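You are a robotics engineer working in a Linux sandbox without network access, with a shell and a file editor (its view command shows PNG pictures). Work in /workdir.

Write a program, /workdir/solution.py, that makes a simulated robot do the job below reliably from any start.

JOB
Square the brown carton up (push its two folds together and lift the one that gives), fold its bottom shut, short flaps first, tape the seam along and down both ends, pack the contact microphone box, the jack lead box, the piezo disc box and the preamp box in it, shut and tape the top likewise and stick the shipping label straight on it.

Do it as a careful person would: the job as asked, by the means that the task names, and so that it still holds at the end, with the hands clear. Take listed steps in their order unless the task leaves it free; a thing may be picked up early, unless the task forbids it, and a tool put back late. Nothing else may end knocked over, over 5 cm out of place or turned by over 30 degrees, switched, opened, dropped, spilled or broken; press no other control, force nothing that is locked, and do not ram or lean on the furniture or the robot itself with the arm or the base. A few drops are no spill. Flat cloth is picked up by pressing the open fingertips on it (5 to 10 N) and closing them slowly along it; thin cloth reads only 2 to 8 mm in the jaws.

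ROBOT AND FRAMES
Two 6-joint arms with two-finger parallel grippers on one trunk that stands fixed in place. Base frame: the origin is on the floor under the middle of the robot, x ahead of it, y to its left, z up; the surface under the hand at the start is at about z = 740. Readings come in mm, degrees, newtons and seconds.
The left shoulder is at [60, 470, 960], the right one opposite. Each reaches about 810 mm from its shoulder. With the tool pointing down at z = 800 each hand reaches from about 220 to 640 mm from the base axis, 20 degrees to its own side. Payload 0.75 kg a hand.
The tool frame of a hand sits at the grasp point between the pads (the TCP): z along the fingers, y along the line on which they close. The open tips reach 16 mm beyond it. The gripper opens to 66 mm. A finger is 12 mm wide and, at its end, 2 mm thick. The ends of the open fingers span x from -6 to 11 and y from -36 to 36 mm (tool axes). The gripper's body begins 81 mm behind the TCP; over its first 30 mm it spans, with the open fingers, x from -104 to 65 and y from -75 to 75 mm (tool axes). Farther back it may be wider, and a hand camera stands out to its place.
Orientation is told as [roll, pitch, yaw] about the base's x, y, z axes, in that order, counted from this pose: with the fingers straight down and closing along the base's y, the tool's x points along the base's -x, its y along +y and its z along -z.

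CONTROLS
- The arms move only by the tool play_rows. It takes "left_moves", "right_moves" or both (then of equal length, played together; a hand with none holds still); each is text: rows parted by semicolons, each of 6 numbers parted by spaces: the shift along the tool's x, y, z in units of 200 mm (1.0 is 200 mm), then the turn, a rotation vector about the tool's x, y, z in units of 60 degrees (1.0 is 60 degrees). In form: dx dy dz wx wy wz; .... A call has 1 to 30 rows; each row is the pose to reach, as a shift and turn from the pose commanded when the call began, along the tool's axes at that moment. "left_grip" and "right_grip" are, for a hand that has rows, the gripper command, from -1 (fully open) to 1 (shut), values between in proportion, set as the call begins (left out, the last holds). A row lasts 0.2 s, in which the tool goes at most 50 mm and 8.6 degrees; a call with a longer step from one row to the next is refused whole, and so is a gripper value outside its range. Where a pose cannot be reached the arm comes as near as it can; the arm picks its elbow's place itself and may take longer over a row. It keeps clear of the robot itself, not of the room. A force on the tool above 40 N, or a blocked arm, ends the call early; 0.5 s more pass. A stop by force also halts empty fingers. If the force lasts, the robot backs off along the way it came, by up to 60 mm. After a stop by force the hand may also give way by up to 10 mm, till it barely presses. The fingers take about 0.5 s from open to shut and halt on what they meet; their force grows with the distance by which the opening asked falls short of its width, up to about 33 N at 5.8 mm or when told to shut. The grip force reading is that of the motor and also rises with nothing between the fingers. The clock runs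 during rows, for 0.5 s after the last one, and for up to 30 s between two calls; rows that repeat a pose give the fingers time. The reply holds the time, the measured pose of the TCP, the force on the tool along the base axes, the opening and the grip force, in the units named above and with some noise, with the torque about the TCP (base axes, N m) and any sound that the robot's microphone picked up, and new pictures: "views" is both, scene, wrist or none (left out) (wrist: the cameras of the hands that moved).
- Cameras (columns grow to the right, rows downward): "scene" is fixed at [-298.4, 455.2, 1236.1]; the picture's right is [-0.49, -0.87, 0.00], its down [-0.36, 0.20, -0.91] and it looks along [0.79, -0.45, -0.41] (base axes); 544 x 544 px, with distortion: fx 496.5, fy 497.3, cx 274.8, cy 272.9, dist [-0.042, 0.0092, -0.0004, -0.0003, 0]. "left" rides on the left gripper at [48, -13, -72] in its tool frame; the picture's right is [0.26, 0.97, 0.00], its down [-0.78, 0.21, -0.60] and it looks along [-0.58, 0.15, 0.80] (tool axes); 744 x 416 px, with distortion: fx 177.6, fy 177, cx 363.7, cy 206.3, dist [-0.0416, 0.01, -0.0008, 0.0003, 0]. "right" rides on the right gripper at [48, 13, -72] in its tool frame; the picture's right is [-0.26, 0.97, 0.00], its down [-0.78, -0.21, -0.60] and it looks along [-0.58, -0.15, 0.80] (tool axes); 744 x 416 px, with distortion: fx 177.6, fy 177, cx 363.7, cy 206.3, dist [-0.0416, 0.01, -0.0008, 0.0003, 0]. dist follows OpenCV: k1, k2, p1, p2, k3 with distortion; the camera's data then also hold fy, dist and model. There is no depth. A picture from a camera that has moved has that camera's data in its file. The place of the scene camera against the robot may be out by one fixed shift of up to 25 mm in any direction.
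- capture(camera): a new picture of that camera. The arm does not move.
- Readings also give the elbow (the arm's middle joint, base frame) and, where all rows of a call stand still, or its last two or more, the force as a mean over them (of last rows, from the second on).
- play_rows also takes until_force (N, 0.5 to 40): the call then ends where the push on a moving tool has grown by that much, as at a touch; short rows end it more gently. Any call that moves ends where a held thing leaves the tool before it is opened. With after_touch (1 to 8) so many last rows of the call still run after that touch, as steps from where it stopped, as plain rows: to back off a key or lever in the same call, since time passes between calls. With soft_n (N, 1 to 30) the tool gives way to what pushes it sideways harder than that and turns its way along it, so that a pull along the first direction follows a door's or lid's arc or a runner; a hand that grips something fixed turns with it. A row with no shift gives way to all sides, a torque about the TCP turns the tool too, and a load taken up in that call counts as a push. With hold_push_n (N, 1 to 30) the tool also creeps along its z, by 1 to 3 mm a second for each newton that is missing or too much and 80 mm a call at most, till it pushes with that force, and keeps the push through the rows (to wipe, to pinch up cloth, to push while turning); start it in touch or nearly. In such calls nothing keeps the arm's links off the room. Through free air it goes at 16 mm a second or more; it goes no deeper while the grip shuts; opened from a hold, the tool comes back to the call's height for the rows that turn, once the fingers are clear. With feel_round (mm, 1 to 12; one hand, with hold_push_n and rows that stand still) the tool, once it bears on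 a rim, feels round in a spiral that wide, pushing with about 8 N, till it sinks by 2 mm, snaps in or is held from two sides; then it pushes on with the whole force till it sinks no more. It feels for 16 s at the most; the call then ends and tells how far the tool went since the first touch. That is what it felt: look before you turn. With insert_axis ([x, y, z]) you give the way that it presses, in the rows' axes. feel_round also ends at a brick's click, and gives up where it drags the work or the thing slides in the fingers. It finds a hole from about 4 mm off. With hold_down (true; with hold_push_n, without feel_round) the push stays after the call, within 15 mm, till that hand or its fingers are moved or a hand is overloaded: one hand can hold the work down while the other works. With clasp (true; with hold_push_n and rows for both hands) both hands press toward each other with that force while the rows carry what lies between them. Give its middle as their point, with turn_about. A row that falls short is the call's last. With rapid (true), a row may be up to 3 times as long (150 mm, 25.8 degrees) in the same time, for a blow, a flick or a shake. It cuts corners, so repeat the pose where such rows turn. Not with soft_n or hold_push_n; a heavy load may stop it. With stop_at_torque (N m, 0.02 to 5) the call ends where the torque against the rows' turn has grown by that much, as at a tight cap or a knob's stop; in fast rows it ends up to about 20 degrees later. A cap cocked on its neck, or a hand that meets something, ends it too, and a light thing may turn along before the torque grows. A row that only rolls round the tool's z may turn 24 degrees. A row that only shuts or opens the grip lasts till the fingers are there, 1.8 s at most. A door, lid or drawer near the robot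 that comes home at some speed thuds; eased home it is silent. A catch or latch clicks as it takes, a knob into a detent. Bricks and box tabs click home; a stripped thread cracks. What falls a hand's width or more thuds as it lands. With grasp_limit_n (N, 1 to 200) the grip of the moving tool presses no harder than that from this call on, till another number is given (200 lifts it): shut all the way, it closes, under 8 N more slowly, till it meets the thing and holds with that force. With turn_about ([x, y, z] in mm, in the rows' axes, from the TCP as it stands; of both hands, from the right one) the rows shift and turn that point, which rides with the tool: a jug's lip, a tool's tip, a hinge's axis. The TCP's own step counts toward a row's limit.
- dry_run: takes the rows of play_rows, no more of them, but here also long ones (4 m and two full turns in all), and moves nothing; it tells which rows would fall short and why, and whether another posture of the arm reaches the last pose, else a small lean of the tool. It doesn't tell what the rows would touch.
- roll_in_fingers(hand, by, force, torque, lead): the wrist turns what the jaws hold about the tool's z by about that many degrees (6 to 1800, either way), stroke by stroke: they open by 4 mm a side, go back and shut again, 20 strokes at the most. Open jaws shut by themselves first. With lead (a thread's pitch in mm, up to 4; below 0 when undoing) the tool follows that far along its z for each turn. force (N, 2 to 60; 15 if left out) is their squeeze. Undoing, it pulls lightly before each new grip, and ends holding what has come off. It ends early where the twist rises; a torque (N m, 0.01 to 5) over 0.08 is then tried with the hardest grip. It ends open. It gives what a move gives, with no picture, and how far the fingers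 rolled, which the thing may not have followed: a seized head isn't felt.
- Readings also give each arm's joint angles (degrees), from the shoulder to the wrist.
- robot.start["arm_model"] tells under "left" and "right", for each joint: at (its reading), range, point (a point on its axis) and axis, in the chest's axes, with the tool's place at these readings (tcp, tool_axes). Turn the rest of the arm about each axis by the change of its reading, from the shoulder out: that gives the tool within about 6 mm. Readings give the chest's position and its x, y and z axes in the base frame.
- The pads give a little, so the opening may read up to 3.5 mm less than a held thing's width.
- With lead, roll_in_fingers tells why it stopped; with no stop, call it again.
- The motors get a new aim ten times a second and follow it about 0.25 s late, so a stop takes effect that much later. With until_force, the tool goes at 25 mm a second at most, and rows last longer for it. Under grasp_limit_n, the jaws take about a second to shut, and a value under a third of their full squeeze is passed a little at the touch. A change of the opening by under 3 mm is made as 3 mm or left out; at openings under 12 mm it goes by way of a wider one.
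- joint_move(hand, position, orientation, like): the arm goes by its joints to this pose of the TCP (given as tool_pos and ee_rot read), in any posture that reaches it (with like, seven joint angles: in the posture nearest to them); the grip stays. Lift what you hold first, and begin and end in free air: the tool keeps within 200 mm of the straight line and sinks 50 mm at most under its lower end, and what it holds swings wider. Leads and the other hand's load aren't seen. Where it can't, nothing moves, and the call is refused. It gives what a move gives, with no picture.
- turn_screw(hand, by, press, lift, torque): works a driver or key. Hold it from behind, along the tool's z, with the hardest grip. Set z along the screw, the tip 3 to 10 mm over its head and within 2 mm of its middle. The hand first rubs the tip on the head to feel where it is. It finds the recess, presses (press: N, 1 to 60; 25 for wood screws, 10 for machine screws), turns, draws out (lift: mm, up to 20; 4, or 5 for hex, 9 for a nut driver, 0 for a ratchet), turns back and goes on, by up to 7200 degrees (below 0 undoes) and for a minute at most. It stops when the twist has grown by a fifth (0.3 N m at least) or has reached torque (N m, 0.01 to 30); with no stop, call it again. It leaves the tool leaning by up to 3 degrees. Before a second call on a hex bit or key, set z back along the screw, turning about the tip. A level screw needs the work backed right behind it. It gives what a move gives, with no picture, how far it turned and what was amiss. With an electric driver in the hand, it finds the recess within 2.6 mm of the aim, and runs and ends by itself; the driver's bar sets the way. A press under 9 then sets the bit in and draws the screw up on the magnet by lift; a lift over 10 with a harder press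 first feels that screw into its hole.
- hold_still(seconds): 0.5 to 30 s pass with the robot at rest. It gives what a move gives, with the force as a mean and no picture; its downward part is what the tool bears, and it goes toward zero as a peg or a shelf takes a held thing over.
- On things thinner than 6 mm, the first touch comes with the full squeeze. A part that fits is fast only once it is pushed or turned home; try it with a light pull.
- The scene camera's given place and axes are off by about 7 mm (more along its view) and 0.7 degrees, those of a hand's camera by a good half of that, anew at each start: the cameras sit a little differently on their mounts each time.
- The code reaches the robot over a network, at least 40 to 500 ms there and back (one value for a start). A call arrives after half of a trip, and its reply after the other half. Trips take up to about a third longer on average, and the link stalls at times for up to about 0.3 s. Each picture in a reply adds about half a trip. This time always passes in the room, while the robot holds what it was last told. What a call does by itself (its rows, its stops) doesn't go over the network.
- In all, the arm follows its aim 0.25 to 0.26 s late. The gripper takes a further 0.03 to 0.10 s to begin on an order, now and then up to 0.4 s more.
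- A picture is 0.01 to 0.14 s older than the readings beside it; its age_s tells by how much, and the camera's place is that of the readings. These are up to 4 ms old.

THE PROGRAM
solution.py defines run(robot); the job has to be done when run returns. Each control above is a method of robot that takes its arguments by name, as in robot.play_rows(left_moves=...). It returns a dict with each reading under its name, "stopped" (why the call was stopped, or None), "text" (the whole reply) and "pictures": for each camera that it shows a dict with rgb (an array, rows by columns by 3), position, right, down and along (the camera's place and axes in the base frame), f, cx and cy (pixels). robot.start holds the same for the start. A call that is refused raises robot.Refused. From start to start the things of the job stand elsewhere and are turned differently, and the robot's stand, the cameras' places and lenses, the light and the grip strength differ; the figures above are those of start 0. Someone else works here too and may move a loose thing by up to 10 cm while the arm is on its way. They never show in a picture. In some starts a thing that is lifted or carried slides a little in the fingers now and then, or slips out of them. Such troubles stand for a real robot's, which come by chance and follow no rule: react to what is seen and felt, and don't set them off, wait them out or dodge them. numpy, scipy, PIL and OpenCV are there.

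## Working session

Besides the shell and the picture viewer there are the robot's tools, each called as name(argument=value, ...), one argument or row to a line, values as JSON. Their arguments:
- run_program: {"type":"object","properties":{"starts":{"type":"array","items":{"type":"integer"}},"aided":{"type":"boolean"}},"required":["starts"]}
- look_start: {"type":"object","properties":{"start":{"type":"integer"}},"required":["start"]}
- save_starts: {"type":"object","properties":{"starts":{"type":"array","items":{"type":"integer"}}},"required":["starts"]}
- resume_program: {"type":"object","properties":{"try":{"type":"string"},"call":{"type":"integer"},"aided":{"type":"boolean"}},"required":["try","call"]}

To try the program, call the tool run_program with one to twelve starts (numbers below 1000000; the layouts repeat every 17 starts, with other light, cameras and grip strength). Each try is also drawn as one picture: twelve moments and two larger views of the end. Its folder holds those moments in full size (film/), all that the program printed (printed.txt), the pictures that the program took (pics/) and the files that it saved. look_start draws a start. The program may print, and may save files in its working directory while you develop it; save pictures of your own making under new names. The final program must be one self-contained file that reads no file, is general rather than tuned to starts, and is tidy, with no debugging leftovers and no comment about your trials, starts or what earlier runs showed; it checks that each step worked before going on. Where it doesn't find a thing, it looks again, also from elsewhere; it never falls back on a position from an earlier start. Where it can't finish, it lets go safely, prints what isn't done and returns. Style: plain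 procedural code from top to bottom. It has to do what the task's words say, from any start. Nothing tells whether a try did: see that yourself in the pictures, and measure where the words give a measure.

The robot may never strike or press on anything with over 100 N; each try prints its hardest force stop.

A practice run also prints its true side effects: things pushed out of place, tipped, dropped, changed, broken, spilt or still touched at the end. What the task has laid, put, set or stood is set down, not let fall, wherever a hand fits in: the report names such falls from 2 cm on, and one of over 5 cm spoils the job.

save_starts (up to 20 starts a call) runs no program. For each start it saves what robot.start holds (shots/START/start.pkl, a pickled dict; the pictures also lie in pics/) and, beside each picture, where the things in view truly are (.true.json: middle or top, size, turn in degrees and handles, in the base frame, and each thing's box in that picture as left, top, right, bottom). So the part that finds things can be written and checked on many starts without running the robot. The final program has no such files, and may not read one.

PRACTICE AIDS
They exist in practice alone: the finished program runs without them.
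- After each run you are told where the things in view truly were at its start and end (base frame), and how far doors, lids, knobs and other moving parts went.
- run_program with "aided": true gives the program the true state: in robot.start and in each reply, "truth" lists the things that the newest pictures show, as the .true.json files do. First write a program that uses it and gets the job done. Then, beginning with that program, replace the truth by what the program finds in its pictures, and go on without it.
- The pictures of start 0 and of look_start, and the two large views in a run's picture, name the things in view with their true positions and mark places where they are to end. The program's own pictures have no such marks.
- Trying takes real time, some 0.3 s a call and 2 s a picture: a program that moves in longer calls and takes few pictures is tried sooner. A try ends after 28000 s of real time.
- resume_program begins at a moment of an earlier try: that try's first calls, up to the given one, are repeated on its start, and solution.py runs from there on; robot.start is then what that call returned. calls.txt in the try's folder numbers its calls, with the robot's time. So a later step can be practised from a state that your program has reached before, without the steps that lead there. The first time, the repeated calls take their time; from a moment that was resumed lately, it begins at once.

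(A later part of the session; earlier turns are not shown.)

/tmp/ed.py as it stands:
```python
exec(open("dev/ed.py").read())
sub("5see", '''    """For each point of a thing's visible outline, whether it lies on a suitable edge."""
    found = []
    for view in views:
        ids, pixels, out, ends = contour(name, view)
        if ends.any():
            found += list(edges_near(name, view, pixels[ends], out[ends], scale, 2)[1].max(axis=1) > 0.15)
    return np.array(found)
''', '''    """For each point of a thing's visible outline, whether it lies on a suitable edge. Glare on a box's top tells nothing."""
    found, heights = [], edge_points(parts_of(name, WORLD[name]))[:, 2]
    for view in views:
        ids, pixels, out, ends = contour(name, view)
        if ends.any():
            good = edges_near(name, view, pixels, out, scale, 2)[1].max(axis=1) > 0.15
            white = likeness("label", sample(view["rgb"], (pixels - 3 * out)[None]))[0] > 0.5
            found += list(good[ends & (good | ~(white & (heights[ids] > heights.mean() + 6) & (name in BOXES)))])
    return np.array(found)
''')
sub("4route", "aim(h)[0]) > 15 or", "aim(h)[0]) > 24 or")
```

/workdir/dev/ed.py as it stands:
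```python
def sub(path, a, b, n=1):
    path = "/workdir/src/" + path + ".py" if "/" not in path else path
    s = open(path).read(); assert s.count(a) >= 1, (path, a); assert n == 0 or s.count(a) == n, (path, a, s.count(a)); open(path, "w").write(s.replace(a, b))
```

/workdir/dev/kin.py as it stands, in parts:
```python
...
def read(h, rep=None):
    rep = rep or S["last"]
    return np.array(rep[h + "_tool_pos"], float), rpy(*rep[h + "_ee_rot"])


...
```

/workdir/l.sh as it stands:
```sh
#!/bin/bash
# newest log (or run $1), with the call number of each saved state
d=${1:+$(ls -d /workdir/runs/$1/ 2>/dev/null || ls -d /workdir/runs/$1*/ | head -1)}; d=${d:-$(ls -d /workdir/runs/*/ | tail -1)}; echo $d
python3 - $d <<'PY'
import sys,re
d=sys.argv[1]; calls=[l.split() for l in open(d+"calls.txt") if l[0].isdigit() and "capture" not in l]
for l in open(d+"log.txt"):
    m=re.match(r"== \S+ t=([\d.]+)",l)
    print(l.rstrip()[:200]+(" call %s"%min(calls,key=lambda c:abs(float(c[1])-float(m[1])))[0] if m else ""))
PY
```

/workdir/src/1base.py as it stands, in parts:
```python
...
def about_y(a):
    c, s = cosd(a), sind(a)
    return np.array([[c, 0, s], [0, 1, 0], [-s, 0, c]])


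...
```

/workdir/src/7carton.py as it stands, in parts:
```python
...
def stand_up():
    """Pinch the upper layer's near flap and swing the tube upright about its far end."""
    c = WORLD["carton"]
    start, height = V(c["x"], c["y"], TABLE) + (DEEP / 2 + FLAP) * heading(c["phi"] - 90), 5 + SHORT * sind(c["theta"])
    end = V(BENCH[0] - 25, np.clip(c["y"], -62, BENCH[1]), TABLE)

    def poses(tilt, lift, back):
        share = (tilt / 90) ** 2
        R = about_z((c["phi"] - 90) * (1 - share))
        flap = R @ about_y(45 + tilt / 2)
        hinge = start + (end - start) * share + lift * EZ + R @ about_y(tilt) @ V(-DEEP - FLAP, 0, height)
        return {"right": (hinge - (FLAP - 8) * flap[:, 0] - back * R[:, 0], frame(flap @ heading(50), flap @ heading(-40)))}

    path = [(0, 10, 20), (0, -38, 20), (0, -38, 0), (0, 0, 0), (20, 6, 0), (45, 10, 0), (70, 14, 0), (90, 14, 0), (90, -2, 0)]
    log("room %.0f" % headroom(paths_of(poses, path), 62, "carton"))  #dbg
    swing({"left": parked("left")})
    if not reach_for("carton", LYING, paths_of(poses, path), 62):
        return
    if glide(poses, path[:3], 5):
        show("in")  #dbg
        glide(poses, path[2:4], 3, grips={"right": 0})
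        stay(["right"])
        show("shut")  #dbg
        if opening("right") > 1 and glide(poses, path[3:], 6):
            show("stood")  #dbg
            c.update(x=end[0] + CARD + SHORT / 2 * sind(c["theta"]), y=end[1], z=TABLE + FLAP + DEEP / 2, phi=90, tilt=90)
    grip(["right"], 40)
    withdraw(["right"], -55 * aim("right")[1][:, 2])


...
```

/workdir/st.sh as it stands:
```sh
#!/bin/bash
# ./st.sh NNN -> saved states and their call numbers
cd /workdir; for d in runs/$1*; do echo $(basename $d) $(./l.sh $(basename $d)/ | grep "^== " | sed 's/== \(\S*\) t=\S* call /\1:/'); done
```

```bash
cd /workdir && cat src/5see.py && cat dev/fb.py dev/fa.py dev/p1.py
```

```text
# ---------------------------------------------------------------- seeing

HUES = {"carton": [(36, 16, 0.16, 1)], "gun": [(0, 13, 0.3, 1), (29, 10, 0.58, 1), (27, 14, 0.13, 0.4)],
        "contact microphone box": [(148, 28, 0.2, 1)], "jack lead box": [(212, 22, 0.27, 1)],
        "piezo disc box": [(53, 11, 0.42, 1)], "preamp box": [(357, 16, 0.2, 1)]}
OPPONENTS = V((0.12, 0.2, 0.06), (1, -1, 0), (0.5, 0.5, -1))


def ramp(x, low, high):
    return np.clip((x - low) / (high - low), 0, 1)


def likeness(name, rgb):
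    """From 0 to 1, how much each pixel of a picture has the thing's colour."""
    hue, saturation, value = np.moveaxis(cv2.cvtColor(rgb.astype(np.float32), cv2.COLOR_RGB2HSV), -1, 0)
    if name == "label":
        return ramp(value, 130, 200) * ramp(saturation, 0.25, 0.13)
    saturation = saturation * (1 + ramp(value, 225, 250))
    shades = [weight * ramp(np.abs(wrap(hue - middle)), 1.4 * width, 0.8 * width) * ramp(saturation, 0.7 * least, 1.3 * least)
              for middle, width, least, weight in HUES[name]]
    return ramp(value, 12, 35) * np.max(shades, axis=0)


def eye(view):
    """The calibrated place and axes of the camera that took a view."""
    c = view["camera"]
    p, R = fk(c, view["arms"][c][0] + S["offset"][c]) if c in HANDS else (ZERO, np.eye(3))
    place, axes = S["seat"][c]
    return p + R @ (place + S["mount"][c][:3]), R @ axes @ spin(S["mount"][c][3:])


def project(view, points):
    p, R = eye(view)
    local = (points - p) @ R
    x, y = np.moveaxis(np.clip(local[..., :2] / np.maximum(local[..., 2:], 1e-3), -3, 3), -1, 0)
    (k1, k2, p1, p2, k3), r2, K = view["dist"], x * x + y * y, view["lens"]
    gain = 1 + r2 * (k1 + r2 * (k2 + r2 * k3))
    return np.stack([K[0, 2] + K[0, 0] * (x * gain + 2 * p1 * x * y + p2 * (r2 + 2 * x * x)),
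                     K[1, 2] + K[1, 1] * (y * gain + 2 * p2 * x * y + p1 * (r2 + 2 * y * y))], axis=-1)


def rays(view, pixels):
    flat = cv2.undistortPoints(pixels.reshape(-1, 1, 2).astype(float), view["lens"], view["dist"])[:, 0]
    ways = np.c_[flat, np.ones(len(flat))] @ eye(view)[1].T
    return ways / np.linalg.norm(ways, axis=1)[:, None]


def sample(image, pixels, outside=0):
    return cv2.remap(image, pixels.astype(np.float32), None, cv2.INTER_LINEAR, borderValue=outside)


def cast(origin, ways, solids):
    """How far each ray goes before it meets one of the solids."""
    normals, offsets, firsts = solids
    slope = ways @ normals.T + 1e-12
    t = (offsets - normals @ origin) / slope
    enter = np.maximum.reduceat(np.where(slope < 0, t, -1e9), firsts, axis=1)
    leave = np.minimum.reduceat(np.where(slope > 0, t, 1e9), firsts, axis=1)
    return np.where((enter < leave) & (enter > 0), enter, 1e4).min(axis=1)


def mask(view):
    """Note how far each pixel of a view sees before the robot is in the way; gives the pixels that see the table."""
    size = view["rgb"].shape
    grid = np.mgrid[1.5:size[0]:4, 1.5:size[1]:4][::-1].transpose(1, 2, 0)
    origin, ways, body, parts = eye(view)[0], rays(view, grid), [], FIXTURES[1:]
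    for h, (angles, width) in view["arms"].items():
        parts += finger_parts(fk(h, angles + S["offset"][h]), width)
        if h != view["camera"]:
            body += list(balls(h, angles + S["offset"][h], width)[2 * len(FINGER_BALLS):] - np.r_[origin, -5])
    body = np.array(body)
    along = ways @ body[:, :3].T
    meets = (along > 0) & (np.sum(body[:, :3] ** 2, axis=1) - along ** 2 < body[:, 3] ** 2)
    free = np.minimum(np.where(meets, along, 1e4).min(axis=1), cast(origin, ways, planes(parts)))
    view["free"] = cv2.resize(cv2.erode(free.reshape(grid.shape[:2]), np.ones((3, 3))), size[1::-1],
                              interpolation=cv2.INTER_NEAREST).astype(np.float32)
    return grid.reshape(-1, 2)[cast(origin, ways, planes(FIXTURES[:1])) < free]


def snap(camera):
    """A picture, white-balanced on the grey mat, with what it takes to place its camera."""
    reply = S["robot"].capture(camera=camera)
    picture = reply["pictures"][camera]
    if camera not in S["seat"]:
        p, R = reading(camera) if camera in HANDS else (ZERO, np.eye(3))
        S["seat"][camera] = (R.T @ (picture["position"] - p),
                             R.T @ np.column_stack([picture["right"], picture["down"], picture["along"]]))
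    view = dict(camera=camera, arms={h: (motors(h), opening(h)) for h in HANDS},
                rgb=np.array(picture["rgb"], np.float32), dist=np.array(picture.get("dist", np.zeros(5)), float),
                lens=V((picture["f"], 0, picture["cx"]), (0, picture.get("fy", picture["f"]), picture["cy"]), (0, 0, 1)))
    columns, rows = mask(view).astype(int).T
    colours = view["rgb"][rows, columns]
    grey = colours[(np.ptp(colours, axis=1) < 0.27 * colours.max(axis=1)) & (colours.max(axis=1) < 240)
                   & (colours.min(axis=1) > 70) & (colours[:, 2] > 0.87 * colours[:, 0])]
    S["cast"].setdefault(camera, [np.ones((1, 3))]).append(grey / grey.mean(axis=1, keepdims=True))
    view["rgb"] /= np.median(np.vstack(S["cast"][camera][:12]), axis=0)
    view["free"] *= camera not in S["blind"]
    keep_shot(camera, reply)  #dbg
    return view


def contour(name, view, alone=False):
    """The edge points of a thing that a view shows as the border of a coloured face.

    Gives their numbers, their pixels, the way out of the face, and whether the thing ends there.
    """
    parts, origin = parts_of(name, WORLD[name]), eye(view)[0]
    points = edge_points(parts)
    ways = np.vstack([shape["ways"] @ R.T for shape, p, R in parts])
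    normals = np.vstack([shape["normals"][shape["faces"]] @ R.T for shape, p, R in parts])
    distance = np.linalg.norm(points - origin, axis=1)
    sight = (points - origin) / distance[:, None]
    shown = (np.sum(normals * sight[:, None], axis=2) < 0) & np.vstack([shape["broad"][shape["faces"]] for shape, p, R in parts])
    pixels = project(view, points)
    if alone:
        clear = cast(origin, sight, planes(parts)) > distance - 3
    else:
        clear = np.minimum(cast(origin, sight, obstacles(props=False)), sample(view["free"], pixels[None])[0]) > distance - 3
    ids = np.flatnonzero((shown.sum(axis=1) == 1) & clear)
    if not len(ids):
        return ids, pixels[ids], pixels[ids], clear[ids]
    pixels, outward = pixels[ids], normals[ids, shown[ids, 0].astype(int)]
    out = (project(view, points[ids] + ways[ids]) - pixels) @ V((0, 1), (-1, 0))
    out *= (np.sign(np.sum(out * (project(view, points[ids] + outward) - pixels), axis=1)) / (np.linalg.norm(out, axis=1) + 1e-9))[:, None]
    inside, outside = (cast(origin, rays(view, pixels + k * out), planes(parts)) < distance[ids] + 400 for k in (-3, 4))
    return ids[inside], pixels[inside], out[inside], ~outside[inside]


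def edges_near(name, view, pixels, out, scale, span=10):
    """Across each contour point: where colour edges lie (in steps of `scale` pixels) and how well they suit."""
    across = np.arange(-span - 3, span + 4) * scale
    image = cv2.GaussianBlur(view["rgb"], (0, 0), 0.5 * scale)
    lines = pixels[:, None] + across[:, None] * out[:, None]
    beside = (out @ V((0, 1), (-1, 0)))[:, None] * 1.5 * scale
    colours = sum(sample(image, lines + k * beside) for k in (-1, 0, 1)) / 3
    like, shades = likeness(name, colours), colours @ OPPONENTS.T
    step = np.linalg.norm(shades[:, 2:] - shades[:, :-2], axis=2)
    before, here, after = step[:, 1:-3], step[:, 2:-2], step[:, 3:-1]
    inside, outside = np.maximum(like[:, :-6], like[:, 1:-5]), np.minimum(like[:, 5:-1], like[:, 6:])
    seen = sample(view["free"], lines) > 150
    suit = (here > before) * (here >= after) * here / (here + 15) * inside * (1 - 0.65 * outside) * seen[:, :-6] * seen[:, 6:]
    return np.arange(-span, span + 1) + np.clip(0.5 * (after - before) / (2 * here - after - before + 1e-6), -0.5, 0.5), suit


def refine(names, views, unknowns, scales):
    """Fit unknowns, each (holder, key, spread), so that the things' edges lie on those in the views."""
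    spreads, total = V(*[spread for holder, key, spread in unknowns]), np.zeros(len(unknowns))
    for scale in scales:
        seen = [(name, view, *contour(name, view)[:3]) for name in names for view in views]
        seen = [entry for entry in seen if len(entry[2])]
        if not seen:
            return

        def across():
            points = {name: edge_points(parts_of(name, WORLD[name])) for name in names}
            return np.concatenate([np.sum((project(view, points[name][ids]) - pixels) * out, axis=1)
                                   for name, view, ids, pixels, out in seen]) / scale

        slopes = []
        for holder, key, spread in unknowns:
            holder[key] += 0.01 * spread
            slopes.append(across() / 0.01)
            holder[key] -= 0.01 * spread
        J, change = np.transpose(slopes), np.zeros(len(unknowns))
        places, suit = map(np.vstack, zip(*[edges_near(name, view, pixels, out, scale) for name, view, ids, pixels, out in seen]))
        for width in (4.5, 3.5, 2.6, 2, 1.5, 1.2, 1.2):
            weights = suit * np.exp(-0.5 * ((places - (J @ change)[:, None]) / width) ** 2)
            weights /= (weights.sum(axis=1, keepdims=True) + 0.25) * 2 * width ** 2
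            change = np.linalg.solve((J.T * weights.sum(axis=1)) @ J + np.eye(len(unknowns)),
                                     J.T @ np.sum(weights * places, axis=1) - total)
        total += change
        for (holder, key, spread), amount in zip(unknowns, change * spreads):
            holder[key] += amount


def matches(name, views, scale=1):
    """For each point of a thing's visible outline, whether it lies on a suitable edge. Glare on a box's top tells nothing."""
    found, heights = [], edge_points(parts_of(name, WORLD[name]))[:, 2]
    for view in views:
        ids, pixels, out, ends = contour(name, view)
        if ends.any():
            good = edges_near(name, view, pixels, out, scale, 2)[1].max(axis=1) > 0.15
            white = likeness("label", sample(view["rgb"], (pixels - 3 * out)[None]))[0] > 0.5
            found += list(good[ends & (good | ~(white & (heights[ids] > heights.mean() + 6) & (name in BOXES)))])
    return np.array(found)


def support(name, views):
    found = matches(name, views)
    return found.sum() / (len(found) + 6)


def try_angles(flap, views):
    """Find how far a flap has sprung back toward upright. Its present angle stays unless another suits the views clearly better."""
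    c, scores = WORLD["carton"], {}
    for angle in (c[flap], *np.arange(min(c[flap], 0) - 8, max(c[flap], 0) + 9, 8)):
        c[flap] = angle
        scores.setdefault(angle, np.sum(matches("carton", views, 2) - 0.7) + (0 if scores else 4))
    c[flap] = max(scores, key=scores.get)


def search(name, views, radius, turns):
    """The places (x, y, phi) round a thing's present one where its outline best parts its colour from the rest."""
    thing, step = WORLD[name], max(radius / 22, 5)
    shifts = np.mgrid[-radius:radius + 1:step, -radius:radius + 1:step, 0:1].reshape(3, -1).T
    maps = [cv2.GaussianBlur(np.where(view["free"] > 300, likeness(name, view["rgb"]), 0).astype(np.float32), (0, 0), 1.5)
            for view in views]
    first, found = thing["phi"], []
    for turn in turns:
        thing["phi"] = first + turn
        points, score = edge_points(parts_of(name, thing)), np.zeros(len(shifts))
        for view, like in zip(views, maps):
            origin = eye(view)[0]
            ids, pixels, out, ends = contour(name, view, alone=True)
            if ends.any():
                pick = np.flatnonzero(ends)[::1 + ends.sum() // 60]
                moved = points[ids[pick]] + shifts[:, None]
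                margin = out[pick] * (1.4 * step * view["lens"][0, 0] / np.linalg.norm(moved - origin, axis=2))[..., None]
                pixels = project(view, moved)
                seen = sample(view["free"], pixels + margin) > 300
                score += np.mean(seen * (sample(like, pixels - margin) - sample(like, pixels + margin)), axis=1)
        found += [(score[i], V(thing["x"], thing["y"], thing["phi"]) + shifts[i]) for i in np.argsort(-score)[:30]]
    thing["phi"], best = first, []
    for score, place in sorted(found, key=lambda entry: -entry[0]):
        if all(norm(place - other_place) > 25 for other_place in best):
            best.append(place)
    return best[:3]


def run(robot):
    def job():
        tag = load_any(robot)
        exec(JOBTEXT)
    guarded(job)
_run = run
def run(robot):
    guarded(lambda: _run(robot))
_glide = glide
def peeking_glide(poses, keys, n=6, pushes=None, **o):
    for a, b in zip(keys, keys[1:]):
        ok = _glide(poses, [a, b], n, pushes, **o)
        peek(str(b), ("scene", "left"))
        if not ok: return False
    return True
```

```bash
cd /workdir && cat src/dbg.py
```

```text
# ---------------------------------------------------------------- dev only
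import json, pickle, glob, os, time


def log(s):
    with open("log.txt", "a") as f:
        f.write(s + "\n" * bool(s))


def after_call(rows):
    rep = S["last"]
    S["news"] = S.get("news", "") + " ".join(l for l in rep["text"].splitlines() if l.startswith("heard"))
    extra = [l for l in rep["text"].split("\n") if not l.startswith(("time_s", "left_", "right_", "chest", "truth", "picture", "scene", "heard: rip", "heard: snap")) and "joints allow" not in l]
    extra = [l for l in extra if l and not l.startswith(("stops so far", "hardest press"))]
    if extra:
        log("   !! %.1f " % rep["time_s"] + " / ".join(extra)[:130])


def show(tag="", hands=HANDS):
    r = S["last"]
    s = "%s t=%.1f" % (tag, r["time_s"])
    for h in hands:
        p = where(h)[0]
        s += " | %s %s off %s F %s w %.1f" % (h[0], np.round(p).astype(int).tolist(), np.round(p - aim(h)[0]).astype(int).tolist(), np.round(r[h + "_ft_force"]).astype(int).tolist(), r[h + "_grip_width"])
    log(s.replace(", ", ","))


def keep_shot(camera, r):
    S.setdefault("shots", []).append(dict(cam=camera, pic=r["pictures"][camera], motors={h: motors(h) for h in HANDS}, width={h: opening(h) for h in HANDS}, truth=r.get("truth"), t=S["last"]["time_s"], world={k: dict(v) for k, v in WORLD.items()}))


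def overlay(view, names, zoom=1):
    im = np.clip(view["rgb"], 0, 255)
    im = np.where((view["free"] < 300)[..., None], 0.6 * im + V(60, 0, 60), im).astype(np.uint8)
    im = cv2.resize(im, None, fx=zoom, fy=zoom, interpolation=cv2.INTER_CUBIC)
    for name in names:
        ids, pixels, out, ends = contour(name, view)
        if len(ids):
            good = edges_near(name, view, pixels, out, 1, 2)[1].max(axis=1) > 0.15
            for p, e, g in zip(pixels, ends, good):
                cv2.circle(im, tuple(int(round(v)) for v in ((p + 0.5) * zoom - 0.5) * 16), 14 + 6 * zoom, ((0, 255, 0) if g else (255, 0, 0)) if e else ((0, 255, 255) if g else (0, 0, 255)), -1, cv2.LINE_AA, 4)
    return im


def sheet(images, cols, path):
    h, w = max(i.shape[0] for i in images), max(i.shape[1] for i in images)
    M = np.zeros((h * -(-len(images) // cols), w * min(cols, len(images)), 3), np.uint8)
    for k, im in enumerate(images):
        M[h * (k // cols):h * (k // cols) + im.shape[0], w * (k % cols):w * (k % cols) + im.shape[1]] = im
    cv2.imwrite(path, M[..., ::-1])


TRUE_NAMES = {"gun": "red tape gun", "label": "shipping label"}


def true_carton(T):
    W = {k.replace("brown carton", "").strip(): v for k, v in T.items() if k.startswith("brown carton")}
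    s = ""
    for a, b in (("", "back wall"), ("left wall", "right wall")):
        if a in W and b in W:
            s = "%s" % np.round((V(*W[a]["centre"]) + W[b]["centre"]) / 2).astype(int).tolist()
    if "" in W: s += " yaw %.0f tilt %.0f" % (W[""]["yaw"], W[""]["tilt"])
    if "left wall" in W and "right wall" in W: s += " phi %.0f" % bearing(V(*W["left wall"]["centre"]) - W["right wall"]["centre"])
    th = [W[k]["now"] for k in ("left wall", "right wall") if k in W]
    s += " th %s" % ("%.0f" % th[0] if th else "?")
    for end in ("bottom", "top"):
        s += " %s " % end[0] + "/".join("%.0f" % W[k]["now"] if k in W else "?" for k in ("%s %s flap" % (side, end) for side in ("back", "left", "front", "right")))
    return s.replace(", ", ",")


def truth_now(n):
    return {t["name"]: t for shot in S.get("shots", [])[-n:] for t in shot["truth"] or []}


def report(name, views, share, tries):
    T, t = truth_now(len(views)), WORLD[name]
    s = "  see#%d %s %.2f%s [%.0f,%.0f,%.0f] phi %.0f" % (len(S["shots"]), name[:6], share, "*" * (tries > 1), t["x"], t["y"], t["z"], t["phi"])
    if name == "carton":
        s += " th %.0f " % t["theta"] + "/".join("%.0f" % t["upper%d" % i] for i in range(4)) + " || " + true_carton(T)
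    elif TRUE_NAMES.get(name, name) in T:
        tr = T[TRUE_NAMES.get(name, name)]
        p, R = pose_of(t)
        s += " tilt %.0f || err %s yaw %.0f tilt %s" % (np.degrees(np.arccos(R[2, 2])), np.round(p + R @ V(45, 17.5, 0) * (name == "gun") - tr["centre"]).astype(int).tolist(), wrap(t["phi"] - tr["yaw"] - 90 * (name != "gun"), 180), tr["tilt"])
    log(s)
    if name == "carton" or share < 0.7 or S.get("draw"):
        sheet([overlay(v, [name]) for v in views[-3:]], 3, "see_%03d_%s.jpg" % (len(S["shots"]), name[:3]))


def true_roller(tag, top, u, cam="scene"):
    r = S["robot"].capture(camera=cam); T = {t["name"]: t for t in r.get("truth") or []}
    p, R = where("right"); C = np.column_stack([u, np.cross(u, EZ), EZ])
    s = "  %s read %s F %s w %.1f" % (tag, (C.T @ (p + R @ S["contact"]["right"] - top)).round().astype(int).tolist(), (C.T @ S["last"]["right_ft_force"]).round().astype(int).tolist(), opening("right"))
    if "red tape gun" in T:
        g, hd = V(*T["red tape gun"]["centre"]), V(*T["red tape gun"]["handles"][0])
        a = unit(g - hd); z = R @ S["grasp"]["right"][1][:, 2]; z = unit(z - a * (z @ a)); x = spin(-9.94 * z) @ a
        s += " true %s lean %.0f tip %.0f" % ((C.T @ (g + 141.5 * x - 50.5 * np.cross(z, x) - top)).round().astype(int).tolist(), np.degrees(np.arctan2(-x @ u, -x[2])), np.degrees(np.arcsin(z[2])))
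    for k, o in (("brown carton left wall", 106.75 * u), ("brown carton", -76.75 * C[:, 1])):
        if k in T: s += " c %s" % (C.T @ (T[k]["centre"] - o - top))[:2].round().astype(int).tolist(); break
    s += " L%s" % (C.T @ lag("left")).round().astype(int).tolist()
    if S.get("joints"): s += " q%s e%s way%s" % (S["q"]["right"].round().astype(int).tolist(), (motors("right") + S["offset"]["right"] - S["q"]["right"]).round(1).tolist(), S["way"]["right"].round().astype(int).tolist())
    log(s.replace(", ", ",") + " " + S.pop("news", "").replace("heard: ", "").replace("rip, ", "r").replace("rip", "r"))


def save_state(tag):
    state = {k: v for k, v in S.items() if k not in ("robot", "shots", "last")}; state["saved"] = S["last"]["time_s"]
    while os.path.exists("state_%s.pkl" % tag): tag += "+"
    pickle.dump((state, WORLD), open("state_%s.pkl" % tag, "wb"))
    log("== %s t=%.1f" % (tag, S["last"]["time_s"]))


def load_state(robot, run, tag):
    state, world = pickle.load(open("/workdir/runs/%s/state_%s.pkl" % (run, tag), "rb"))
    S.update(state, robot=robot, last=robot.start, shots=[])
    assert abs(state.get("saved", robot.start["time_s"]) - robot.start["time_s"]) < 0.25, state["saved"]
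    WORLD.update(world); S.setdefault("grasp", {}); WORLD["carton"].setdefault("sway", 0)
    if int(run[:3]) <= 60: S["props"][0] = (LEAFLET, S["props"][0][1] - 335 * EX, np.eye(3))
    if int(run[:3]) <= 60: WORLD["gun"].update(zip("xy", pose_of(WORLD["gun"])[0] - pose_of(WORLD["gun"])[1] @ V(80.5, 24.8, 0)))


def dump_shots():
    shots = S.get("shots", [])
    for shot in shots:
        if shot["pic"] is not None and shot["pic"]["rgb"].ndim == 3:
            shot["pic"] = dict(shot["pic"], rgb=cv2.imencode(".png", shot["pic"]["rgb"])[1].ravel())
    pickle.dump(shots, open("shots.pkl", "wb"))


def guarded(job):
    import traceback
    try:
        job()
    except Exception:
        log(" | ".join(l.strip() for l in traceback.format_exc().splitlines()[-12:] if "~~" not in l and "^^" not in l and "File" not in l)[-400:])
    dump_shots()




def why(paths, width, *but):
    names = ["table", "slab", "baseL", "baseR"] + ["prop%d" % i for i in range(len(S["props"]))] + ["wall"]
    names += ["%s%d" % (n[:6], i) for n in WORLD if n not in but for i in range(len(parts_of(n, WORLD[n])))]
    solids, out = planes(FIXTURES + things_about(*but)), []
    for h, path in paths.items():
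        plan = trace(h, path)
        if not plan:
            out.append("%s unreachable" % h); continue
        g, k, b = min((gaps(balls(h, q, width)[i:i + 1], solids).min(), k, i) for k, q in enumerate(plan) for i in range(2 * len(FINGER_BALLS), len(balls(h, q, width))))
        ball = balls(h, plan[k], width)[b:b + 1]
        out.append("%s %.0f %s step %d/%d ball %d at %s" % (h[0], g, names[gaps(ball, solids).argmin()], k, len(plan), b - 2 * len(FINGER_BALLS), ball[0, :3].round().astype(int).tolist()))
    log("  room " + " | ".join(out))


def peek(tag, cams=("scene", "right")):
    views = [snap(c) for c in cams]
    show(tag); log("     " + true_carton(truth_now(len(cams))))
    S.setdefault("peeks", []).append(np.hstack([cv2.resize(np.clip(v["rgb"], 0, 255).astype(np.uint8)[(slice(150, 400), slice(100, 400)) if v["camera"] == "scene" else (slice(0, 416), slice(122, 622))], (360, 300)) for v in views]))
    cv2.putText(S["peeks"][-1], tag, (3, 14), 0, 0.5, (255, 255, 0), 1)
    sheet(S["peeks"][-12:], 4 // len(cams), "peek.jpg")


def ends_peek():
    top, u, v = carton_top()
    turn_to({"right": (top - 108 * u - 40 * EZ, 200, 75, 35), "left": (top + 108 * u - 40 * EZ, 200, 0, 40)})
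    ends_draw({h: snap(h) for h in HANDS})


def ends_draw(views):
    top, u, v = carton_top()
    ims = []
    for h, s in (("right", -1), ("left", 1)):
        view = views[h]
        a, z = np.meshgrid(np.arange(-90, 90, 0.5), np.arange(10, -110, -0.5))
        ims.append(np.clip(sample(view["rgb"], project(view, top + s * 108.5 * u + a[..., None] * v * -s + z[..., None] * EZ)) * 1.3, 0, 255).astype(np.uint8))
        a, b = np.meshgrid(np.arange(-125, 125, 0.7), np.arange(84, -84, -0.7))
        ims.append(np.clip(sample(view["rgb"], project(view, top + 2 * EZ - a[..., None] * u + b[..., None] * v)), 0, 255).astype(np.uint8))
    S.setdefault("ends", []).extend(ims)
    sheet(S["ends"], 4, "ends.jpg")


def true_label():
    T = {t["name"]: t for c in ("scene", "left") for t in S["robot"].capture(camera=c).get("truth") or []}
    if "shipping label" in T and "brown carton left wall" in T:
        t = T["shipping label"]; top, u, v = carton_top()
        u = heading(wrap(T["brown carton"]["yaw"] - bearing(u), 180) + bearing(u)) if "brown carton" in T else u
        d = V(*t["centre"]) - T["brown carton left wall"]["centre"] + 106.75 * u
        log("   label along %.0f across %.0f yaw %.0f tilt %s z %s" % (d @ u, d @ np.cross(u, EZ), wrap(t["yaw"] + 90 - bearing(u), 180), t["tilt"], t["foot_top_z"]))


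def load_any(robot):
    best = None
    S["last"] = robot.start
    for f in sorted(glob.glob("/workdir/runs/*/state_*.pkl"))[::-1]:
        if int(f.split("/")[3][:3]) < 75: continue
        state, world = pickle.load(open(f, "rb"))
        d = abs(state["saved"] - robot.start["time_s"]) + sum(np.abs(state["q"][h] - state["offset"][h] - motors(h)).sum() for h in HANDS) / 100
        if best is None or d < best[0] - 1e-9: best = (d, f, state, world)
    S.update(best[2], robot=robot, last=robot.start, shots=[]); WORLD.update(best[3])
    upgrade(WORLD["carton"]); S.setdefault("blind", [])
    if "origin" not in best[2]: S["origin"], S["holding"] = {}, {h: None for h in HANDS}
    S["origin"] = {k: v for k, v in S["origin"].items() if isinstance(v[0][0], tuple)}
    S["origin"] = {k: (v[0], v[1] if isinstance(v[1], dict) or np.ndim(v[1]) else V(*v[0][0][0][:2] - V(4, 0), v[1])) for k, v in S["origin"].items()}
    S["origin"] = {k: (v[0], v[1] if isinstance(v[1], dict) else dict(zip("xyz", v[1]), phi=bearing(v[0][0][1][:, 0]), roll=0, pitch=0)) for k, v in S["origin"].items()}
    log("loaded %s %.2f" % (best[1][14:], best[0]))
    return best[1].split("state_")[1][:-4]


def upgrade(c):
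    if "lower" in c: c.update(flaps("lower", *(c["lower"] + c.get("sway", 0) * V(1, 0, -1, 0)))); del c["lower"]
    return c
```

```bash
cd /workdir && cp -r src src_bak_112
python3 - <<'E'
exec(open("dev/ed.py").read())
sub("7carton", "flap = R @ about_y(45 + tilt / 2)", "flap = R @ about_y(45 + tilt * 5 / 9)")
sub("7carton", "(20, 6, 0), (45, 10, 0), (70, 14, 0), (90, 14, 0), (90, -2, 0)]", "(20, 12, 0), (45, 30, 0), (70, 30, 0), (90, 24, 0), (90, -2, 0)]")
E
./st.sh 108 | head -30; ./l.sh 108_start236 | sed -n 1,60p
```

```text
108_start233 s0:1 s1:50 spread:68 s2:90 s3:105 s4:121 shut:147 gun:158 taped:254 s5:271 flipped:290 s6:310 con:343 jac:370 pie:394 pre:421 s7:425 s8:456 shut+:481 gun+:496 taped+:581 shut++:608 gun++:622 taped++:709 s9:727 label:756
108_start234 s0:1 s1:53 spread:66 s2:85 s3:101 s4:119 shut:155 gun:169 taped:251 s5:270 flipped:289 s6:308 con:341 jac:365 pie:390 pre:420 s7:424 s8:457 shut+:489 gun+:502 taped+:584 gun++:612 taped++:612 s9:627 label:654
108_start235 s0:1 s1:48 spread:63 s2:85 s3:102 s4:140 shut:177 gun:190 taped:273 s5:291 flipped:310 s6:330 con:364 jac:395 pie:421 pre:450 s7:454 s8:471 shut+:505 gun+:519 taped+:596 s9:614 label:644
108_start236 s0:1 s1:52 spread:70 spread+:121
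108_start237 s0:1 s1:48 spread:63 s2:82 s3:99 s4:149 shut:225 gun:236 taped:315 s5:332 flipped:348 s6:366 con:394 jac:420 pie:447 pre:471 s7:475 s8:504 shut+:536 gun+:549 taped+:639 shut++:659 gun++:673 taped++:762 shut+++:785 gun+++:796 taped+++:891 shut++++:913 gun++++:924 taped++++:1027 shut+++++:1048 gun+++++:1061 taped+++++:1157 s9:1175 label:1203
108_start238 s0:1 s1:49 spread:64 s2:84 s3:100 s4:119 shut:151 gun:165 taped:250 s5:267 flipped:286 s6:305 con:332 jac:363 pie:391 pre:415 s7:419 s8:436 shut+:468 gun+:484 taped+:562 s9:579 label:607
108_start239 s0:1 s1:49 spread:63 s2:83 s3:101 s4:121 shut:157 gun:172 taped:265 shut+:289 gun+:303 taped+:385 shut++:406 gun++:419 taped++:513 shut+++:538 gun+++:552 taped+++:615 shut++++:638 gun++++:648 taped++++:731 s5:749 flipped:765 s6:783 con:812 jac:839 pie:868 pre:895 s7:899 s8:928 shut+++++:962 gun+++++:976 taped+++++:1060 s9:1077 label:1105
108_start240 s0:1 s1:51 spread:63 s2:83 s3:99 s4:117 shut:150 gun:163 taped:245 s5:264 flipped:282 s6:302 con:329 jac:357 pie:382 pre:414 s7:418 s8:451 shut+:487 gun+:502 taped+:587 s9:603 label:632
108_start241 s0:1 s1:48 spread:60 s2:81 s3:97 s4:113 shut:152 gun:163 taped:238 s5:254 flipped:270 s6:288 con:315 jac:346 pie:371 pre:403 s7:407 s8:440 shut+:472 gun+:488 taped+:581 shut++:602 gun++:615 taped++:697 s9:715 label:742
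108_start242 s0:1 s1:52 spread:66 s2:86 s3:102 s4:119 shut:154 gun:182 taped:265 s5:281 flipped:300 s6:320 con:355 jac:382 pie:411 pre:437 s7:441 s8:472 shut+:505 gun+:518 taped+:596 s9:613 label:640
108_start243 s0:1 s1:49 spread:64 s2:84 s3:100 s4:117 shut:150 gun:163 taped:241 s5:258 flipped:277 s6:298 con:325 jac:353 pie:382 pre:409 s7:413 s8:430 shut+:464 gun+:481 taped+:562 s9:578 label:606
108_start244 s0:1 s1:50 spread:68 s2:90 s3:106 s4:123 shut:154 gun:167 taped:280 shut+:302 gun+:313 taped+:405 shut++:430 gun++:441 taped++:535 shut+++:560 gun+++:571 taped+++:651 shut++++:672 gun++++:681 taped++++:768 s5:785 flipped:801 s6:820 con:848 jac:872 pie:909 pre:933 s7:937 s8:986 shut+++++:1022 gun+++++:1036 taped+++++:1062 shut++++++:1112 gun++++++:1123 taped++++++:1202 s9:1217 label:1239
/workdir/runs/108_start236/
== s0 t=0.0 call 1
  arms [0.85 0.89 0.91 0.92 0.92]
  scene 0.92 [ 0.7 10.4 -3.8 -0.2 -1.   0.3]
  see#28 contac 0.87* [559,314,768] phi 85 tilt 1 || err [0, 6, 1] yaw 2 tilt 0
  see#28 jack l 0.96* [361,456,763] phi -15 tilt 10 || err [-2, 3, 1] yaw 2 tilt 9
  see#28 piezo  0.88* [309,239,763] phi 9 tilt 15 || err [1, 3, 1] yaw 0 tilt 15
  see#28 preamp 0.92* [475,389,768] phi 6 tilt 0 || err [-2, 5, 2] yaw 1 tilt 0
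  see#28 gun 0.92 [413,-280,768] phi 7 tilt 0 || err [10, 4, -1] yaw 1 tilt 0
  see#28 label 0.95 [457,-422,814] phi -7 tilt 0 || err [9, 4, -1] yaw 1 tilt 0
== s1 t=115.3 call 52
lane -18 room 10
  see#31 carton 0.93 [428,15,0] phi 91 th 2 0/0/0/0 || [425,10,746] yaw -90 tilt 0 phi 90 th 2 b 0/0/0/-0 t ?/0/?/-0
pushed 362.4 t=135.8 | l [410,205,758] off [2,3,0] F [-7,26,11] w 0.0 | r [425,-170,761] off [11,1,4] F [-8,-30,4] w 0.0
lifted 354.1 t=139.5 | l [410,204,758] off [3,2,0] F [-3,16,8] w 0.0 | r [425,-155,825] off [12,2,8] F [0,-12,-1] w 0.0
== spread t=148.3 call 70
  see#34 carton 0.95 [427,17,0] phi 92 th 21 0/0/0/0 || [423,14,770] yaw -89 tilt 0 phi 91 th 21 b 0/0/?/-0 t 0/0/?/-0
room 21
  see#36 carton 0.94 [426,21,0] phi 92 th 22 0/0/0/0 || [423,14,770] yaw -89 tilt 0 th 21 b 0/0/0/-0 t 0/0/0/?
in t=167.2 | l [341,332,1000] off [1,2,0] F [4,-3,0] w 0.0 | r [331,13,810] off [0,0,1] F [-4,-6,5] w 62.6
shut t=169.6 | l [341,332,1000] off [1,2,0] F [5,-2,1] w 0.0 | r [333,14,848] off [2,1,2] F [4,5,-6] w 5.0
stood t=176.3 | l [341,332,1000] off [1,2,0] F [3,-1,0] w 0.0 | r [415,-17,998] off [-3,8,20] F [0,3,12] w 2.8
   !! 179.6 heard: thud
  see#39 carton 0.07* [392,-23,864] phi 93 th 14 -16/5/12/-3 || [330,-24,755] yaw -91 tilt 0 th 9 b -0/0/0/1 t -0/-0/0/?
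  see#42 carton 0.19* [224,198,864] phi 78 th 12 1/8/2/-18 || [330,-24,755] yaw -91 tilt 0 th 9 b -0/0/0/1 t -0/-0/0/?
  see#45 carton 0.19* [434,-27,865] phi 83 th 16 9/-6/6/-6 || [330,-24,755] yaw -91 tilt 0 th 9 b -0/0/0/? t -0/-0/0/1
  see#48 carton 0.96* [335,-22,0] phi 90 th 9 0/0/0/0 || [330,-24,755] yaw -91 tilt 0 th 9 b -0/0/0/? t -0/-0/0/1
lane 0 room 6
  see#51 carton 0.91 [334,-20,0] phi 90 th 9 0/0/0/0 || [330,-24,755] yaw -91 tilt 0 phi 89 th 9 b -0/0/0/1 t -0/-0/0/1
   !! 243.8 stopped in row 12 (left hand): the force on the tool passed its limit at 40 N (the readings are from after the stop); the commande
== spread+ t=245.9 call 121
  see#54 carton 0.96 [341,-20,0] phi 91 th 15 0/0/0/0 || [336,-24,763] yaw -90 tilt 0 phi 90 th 15 b -0/0/0/1 t -0/-0/?/1
room -58
   !! 257.8 right hand out of reach, approached as far as the arm can: row 12 (row 12: the arm would meet the robot's body; short by 8.0 mm an
   !! 259.7 right hand out of reach, approached as far as the arm can: row 2 (row 2: the arm would meet the robot's body; short by 7.0 mm and
   !! 261.5 right hand out of reach, approached as far as the arm can: row 2 (row 2: the arm would meet the robot's body; short by 5.0 mm and
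   !! 263.4 right hand out of reach, approached as far as the arm can: row 2 (row 2: the arm would meet the robot's body; short by 7.0 mm and
FAILED in opening the carton: an arm is stopped on its way
```

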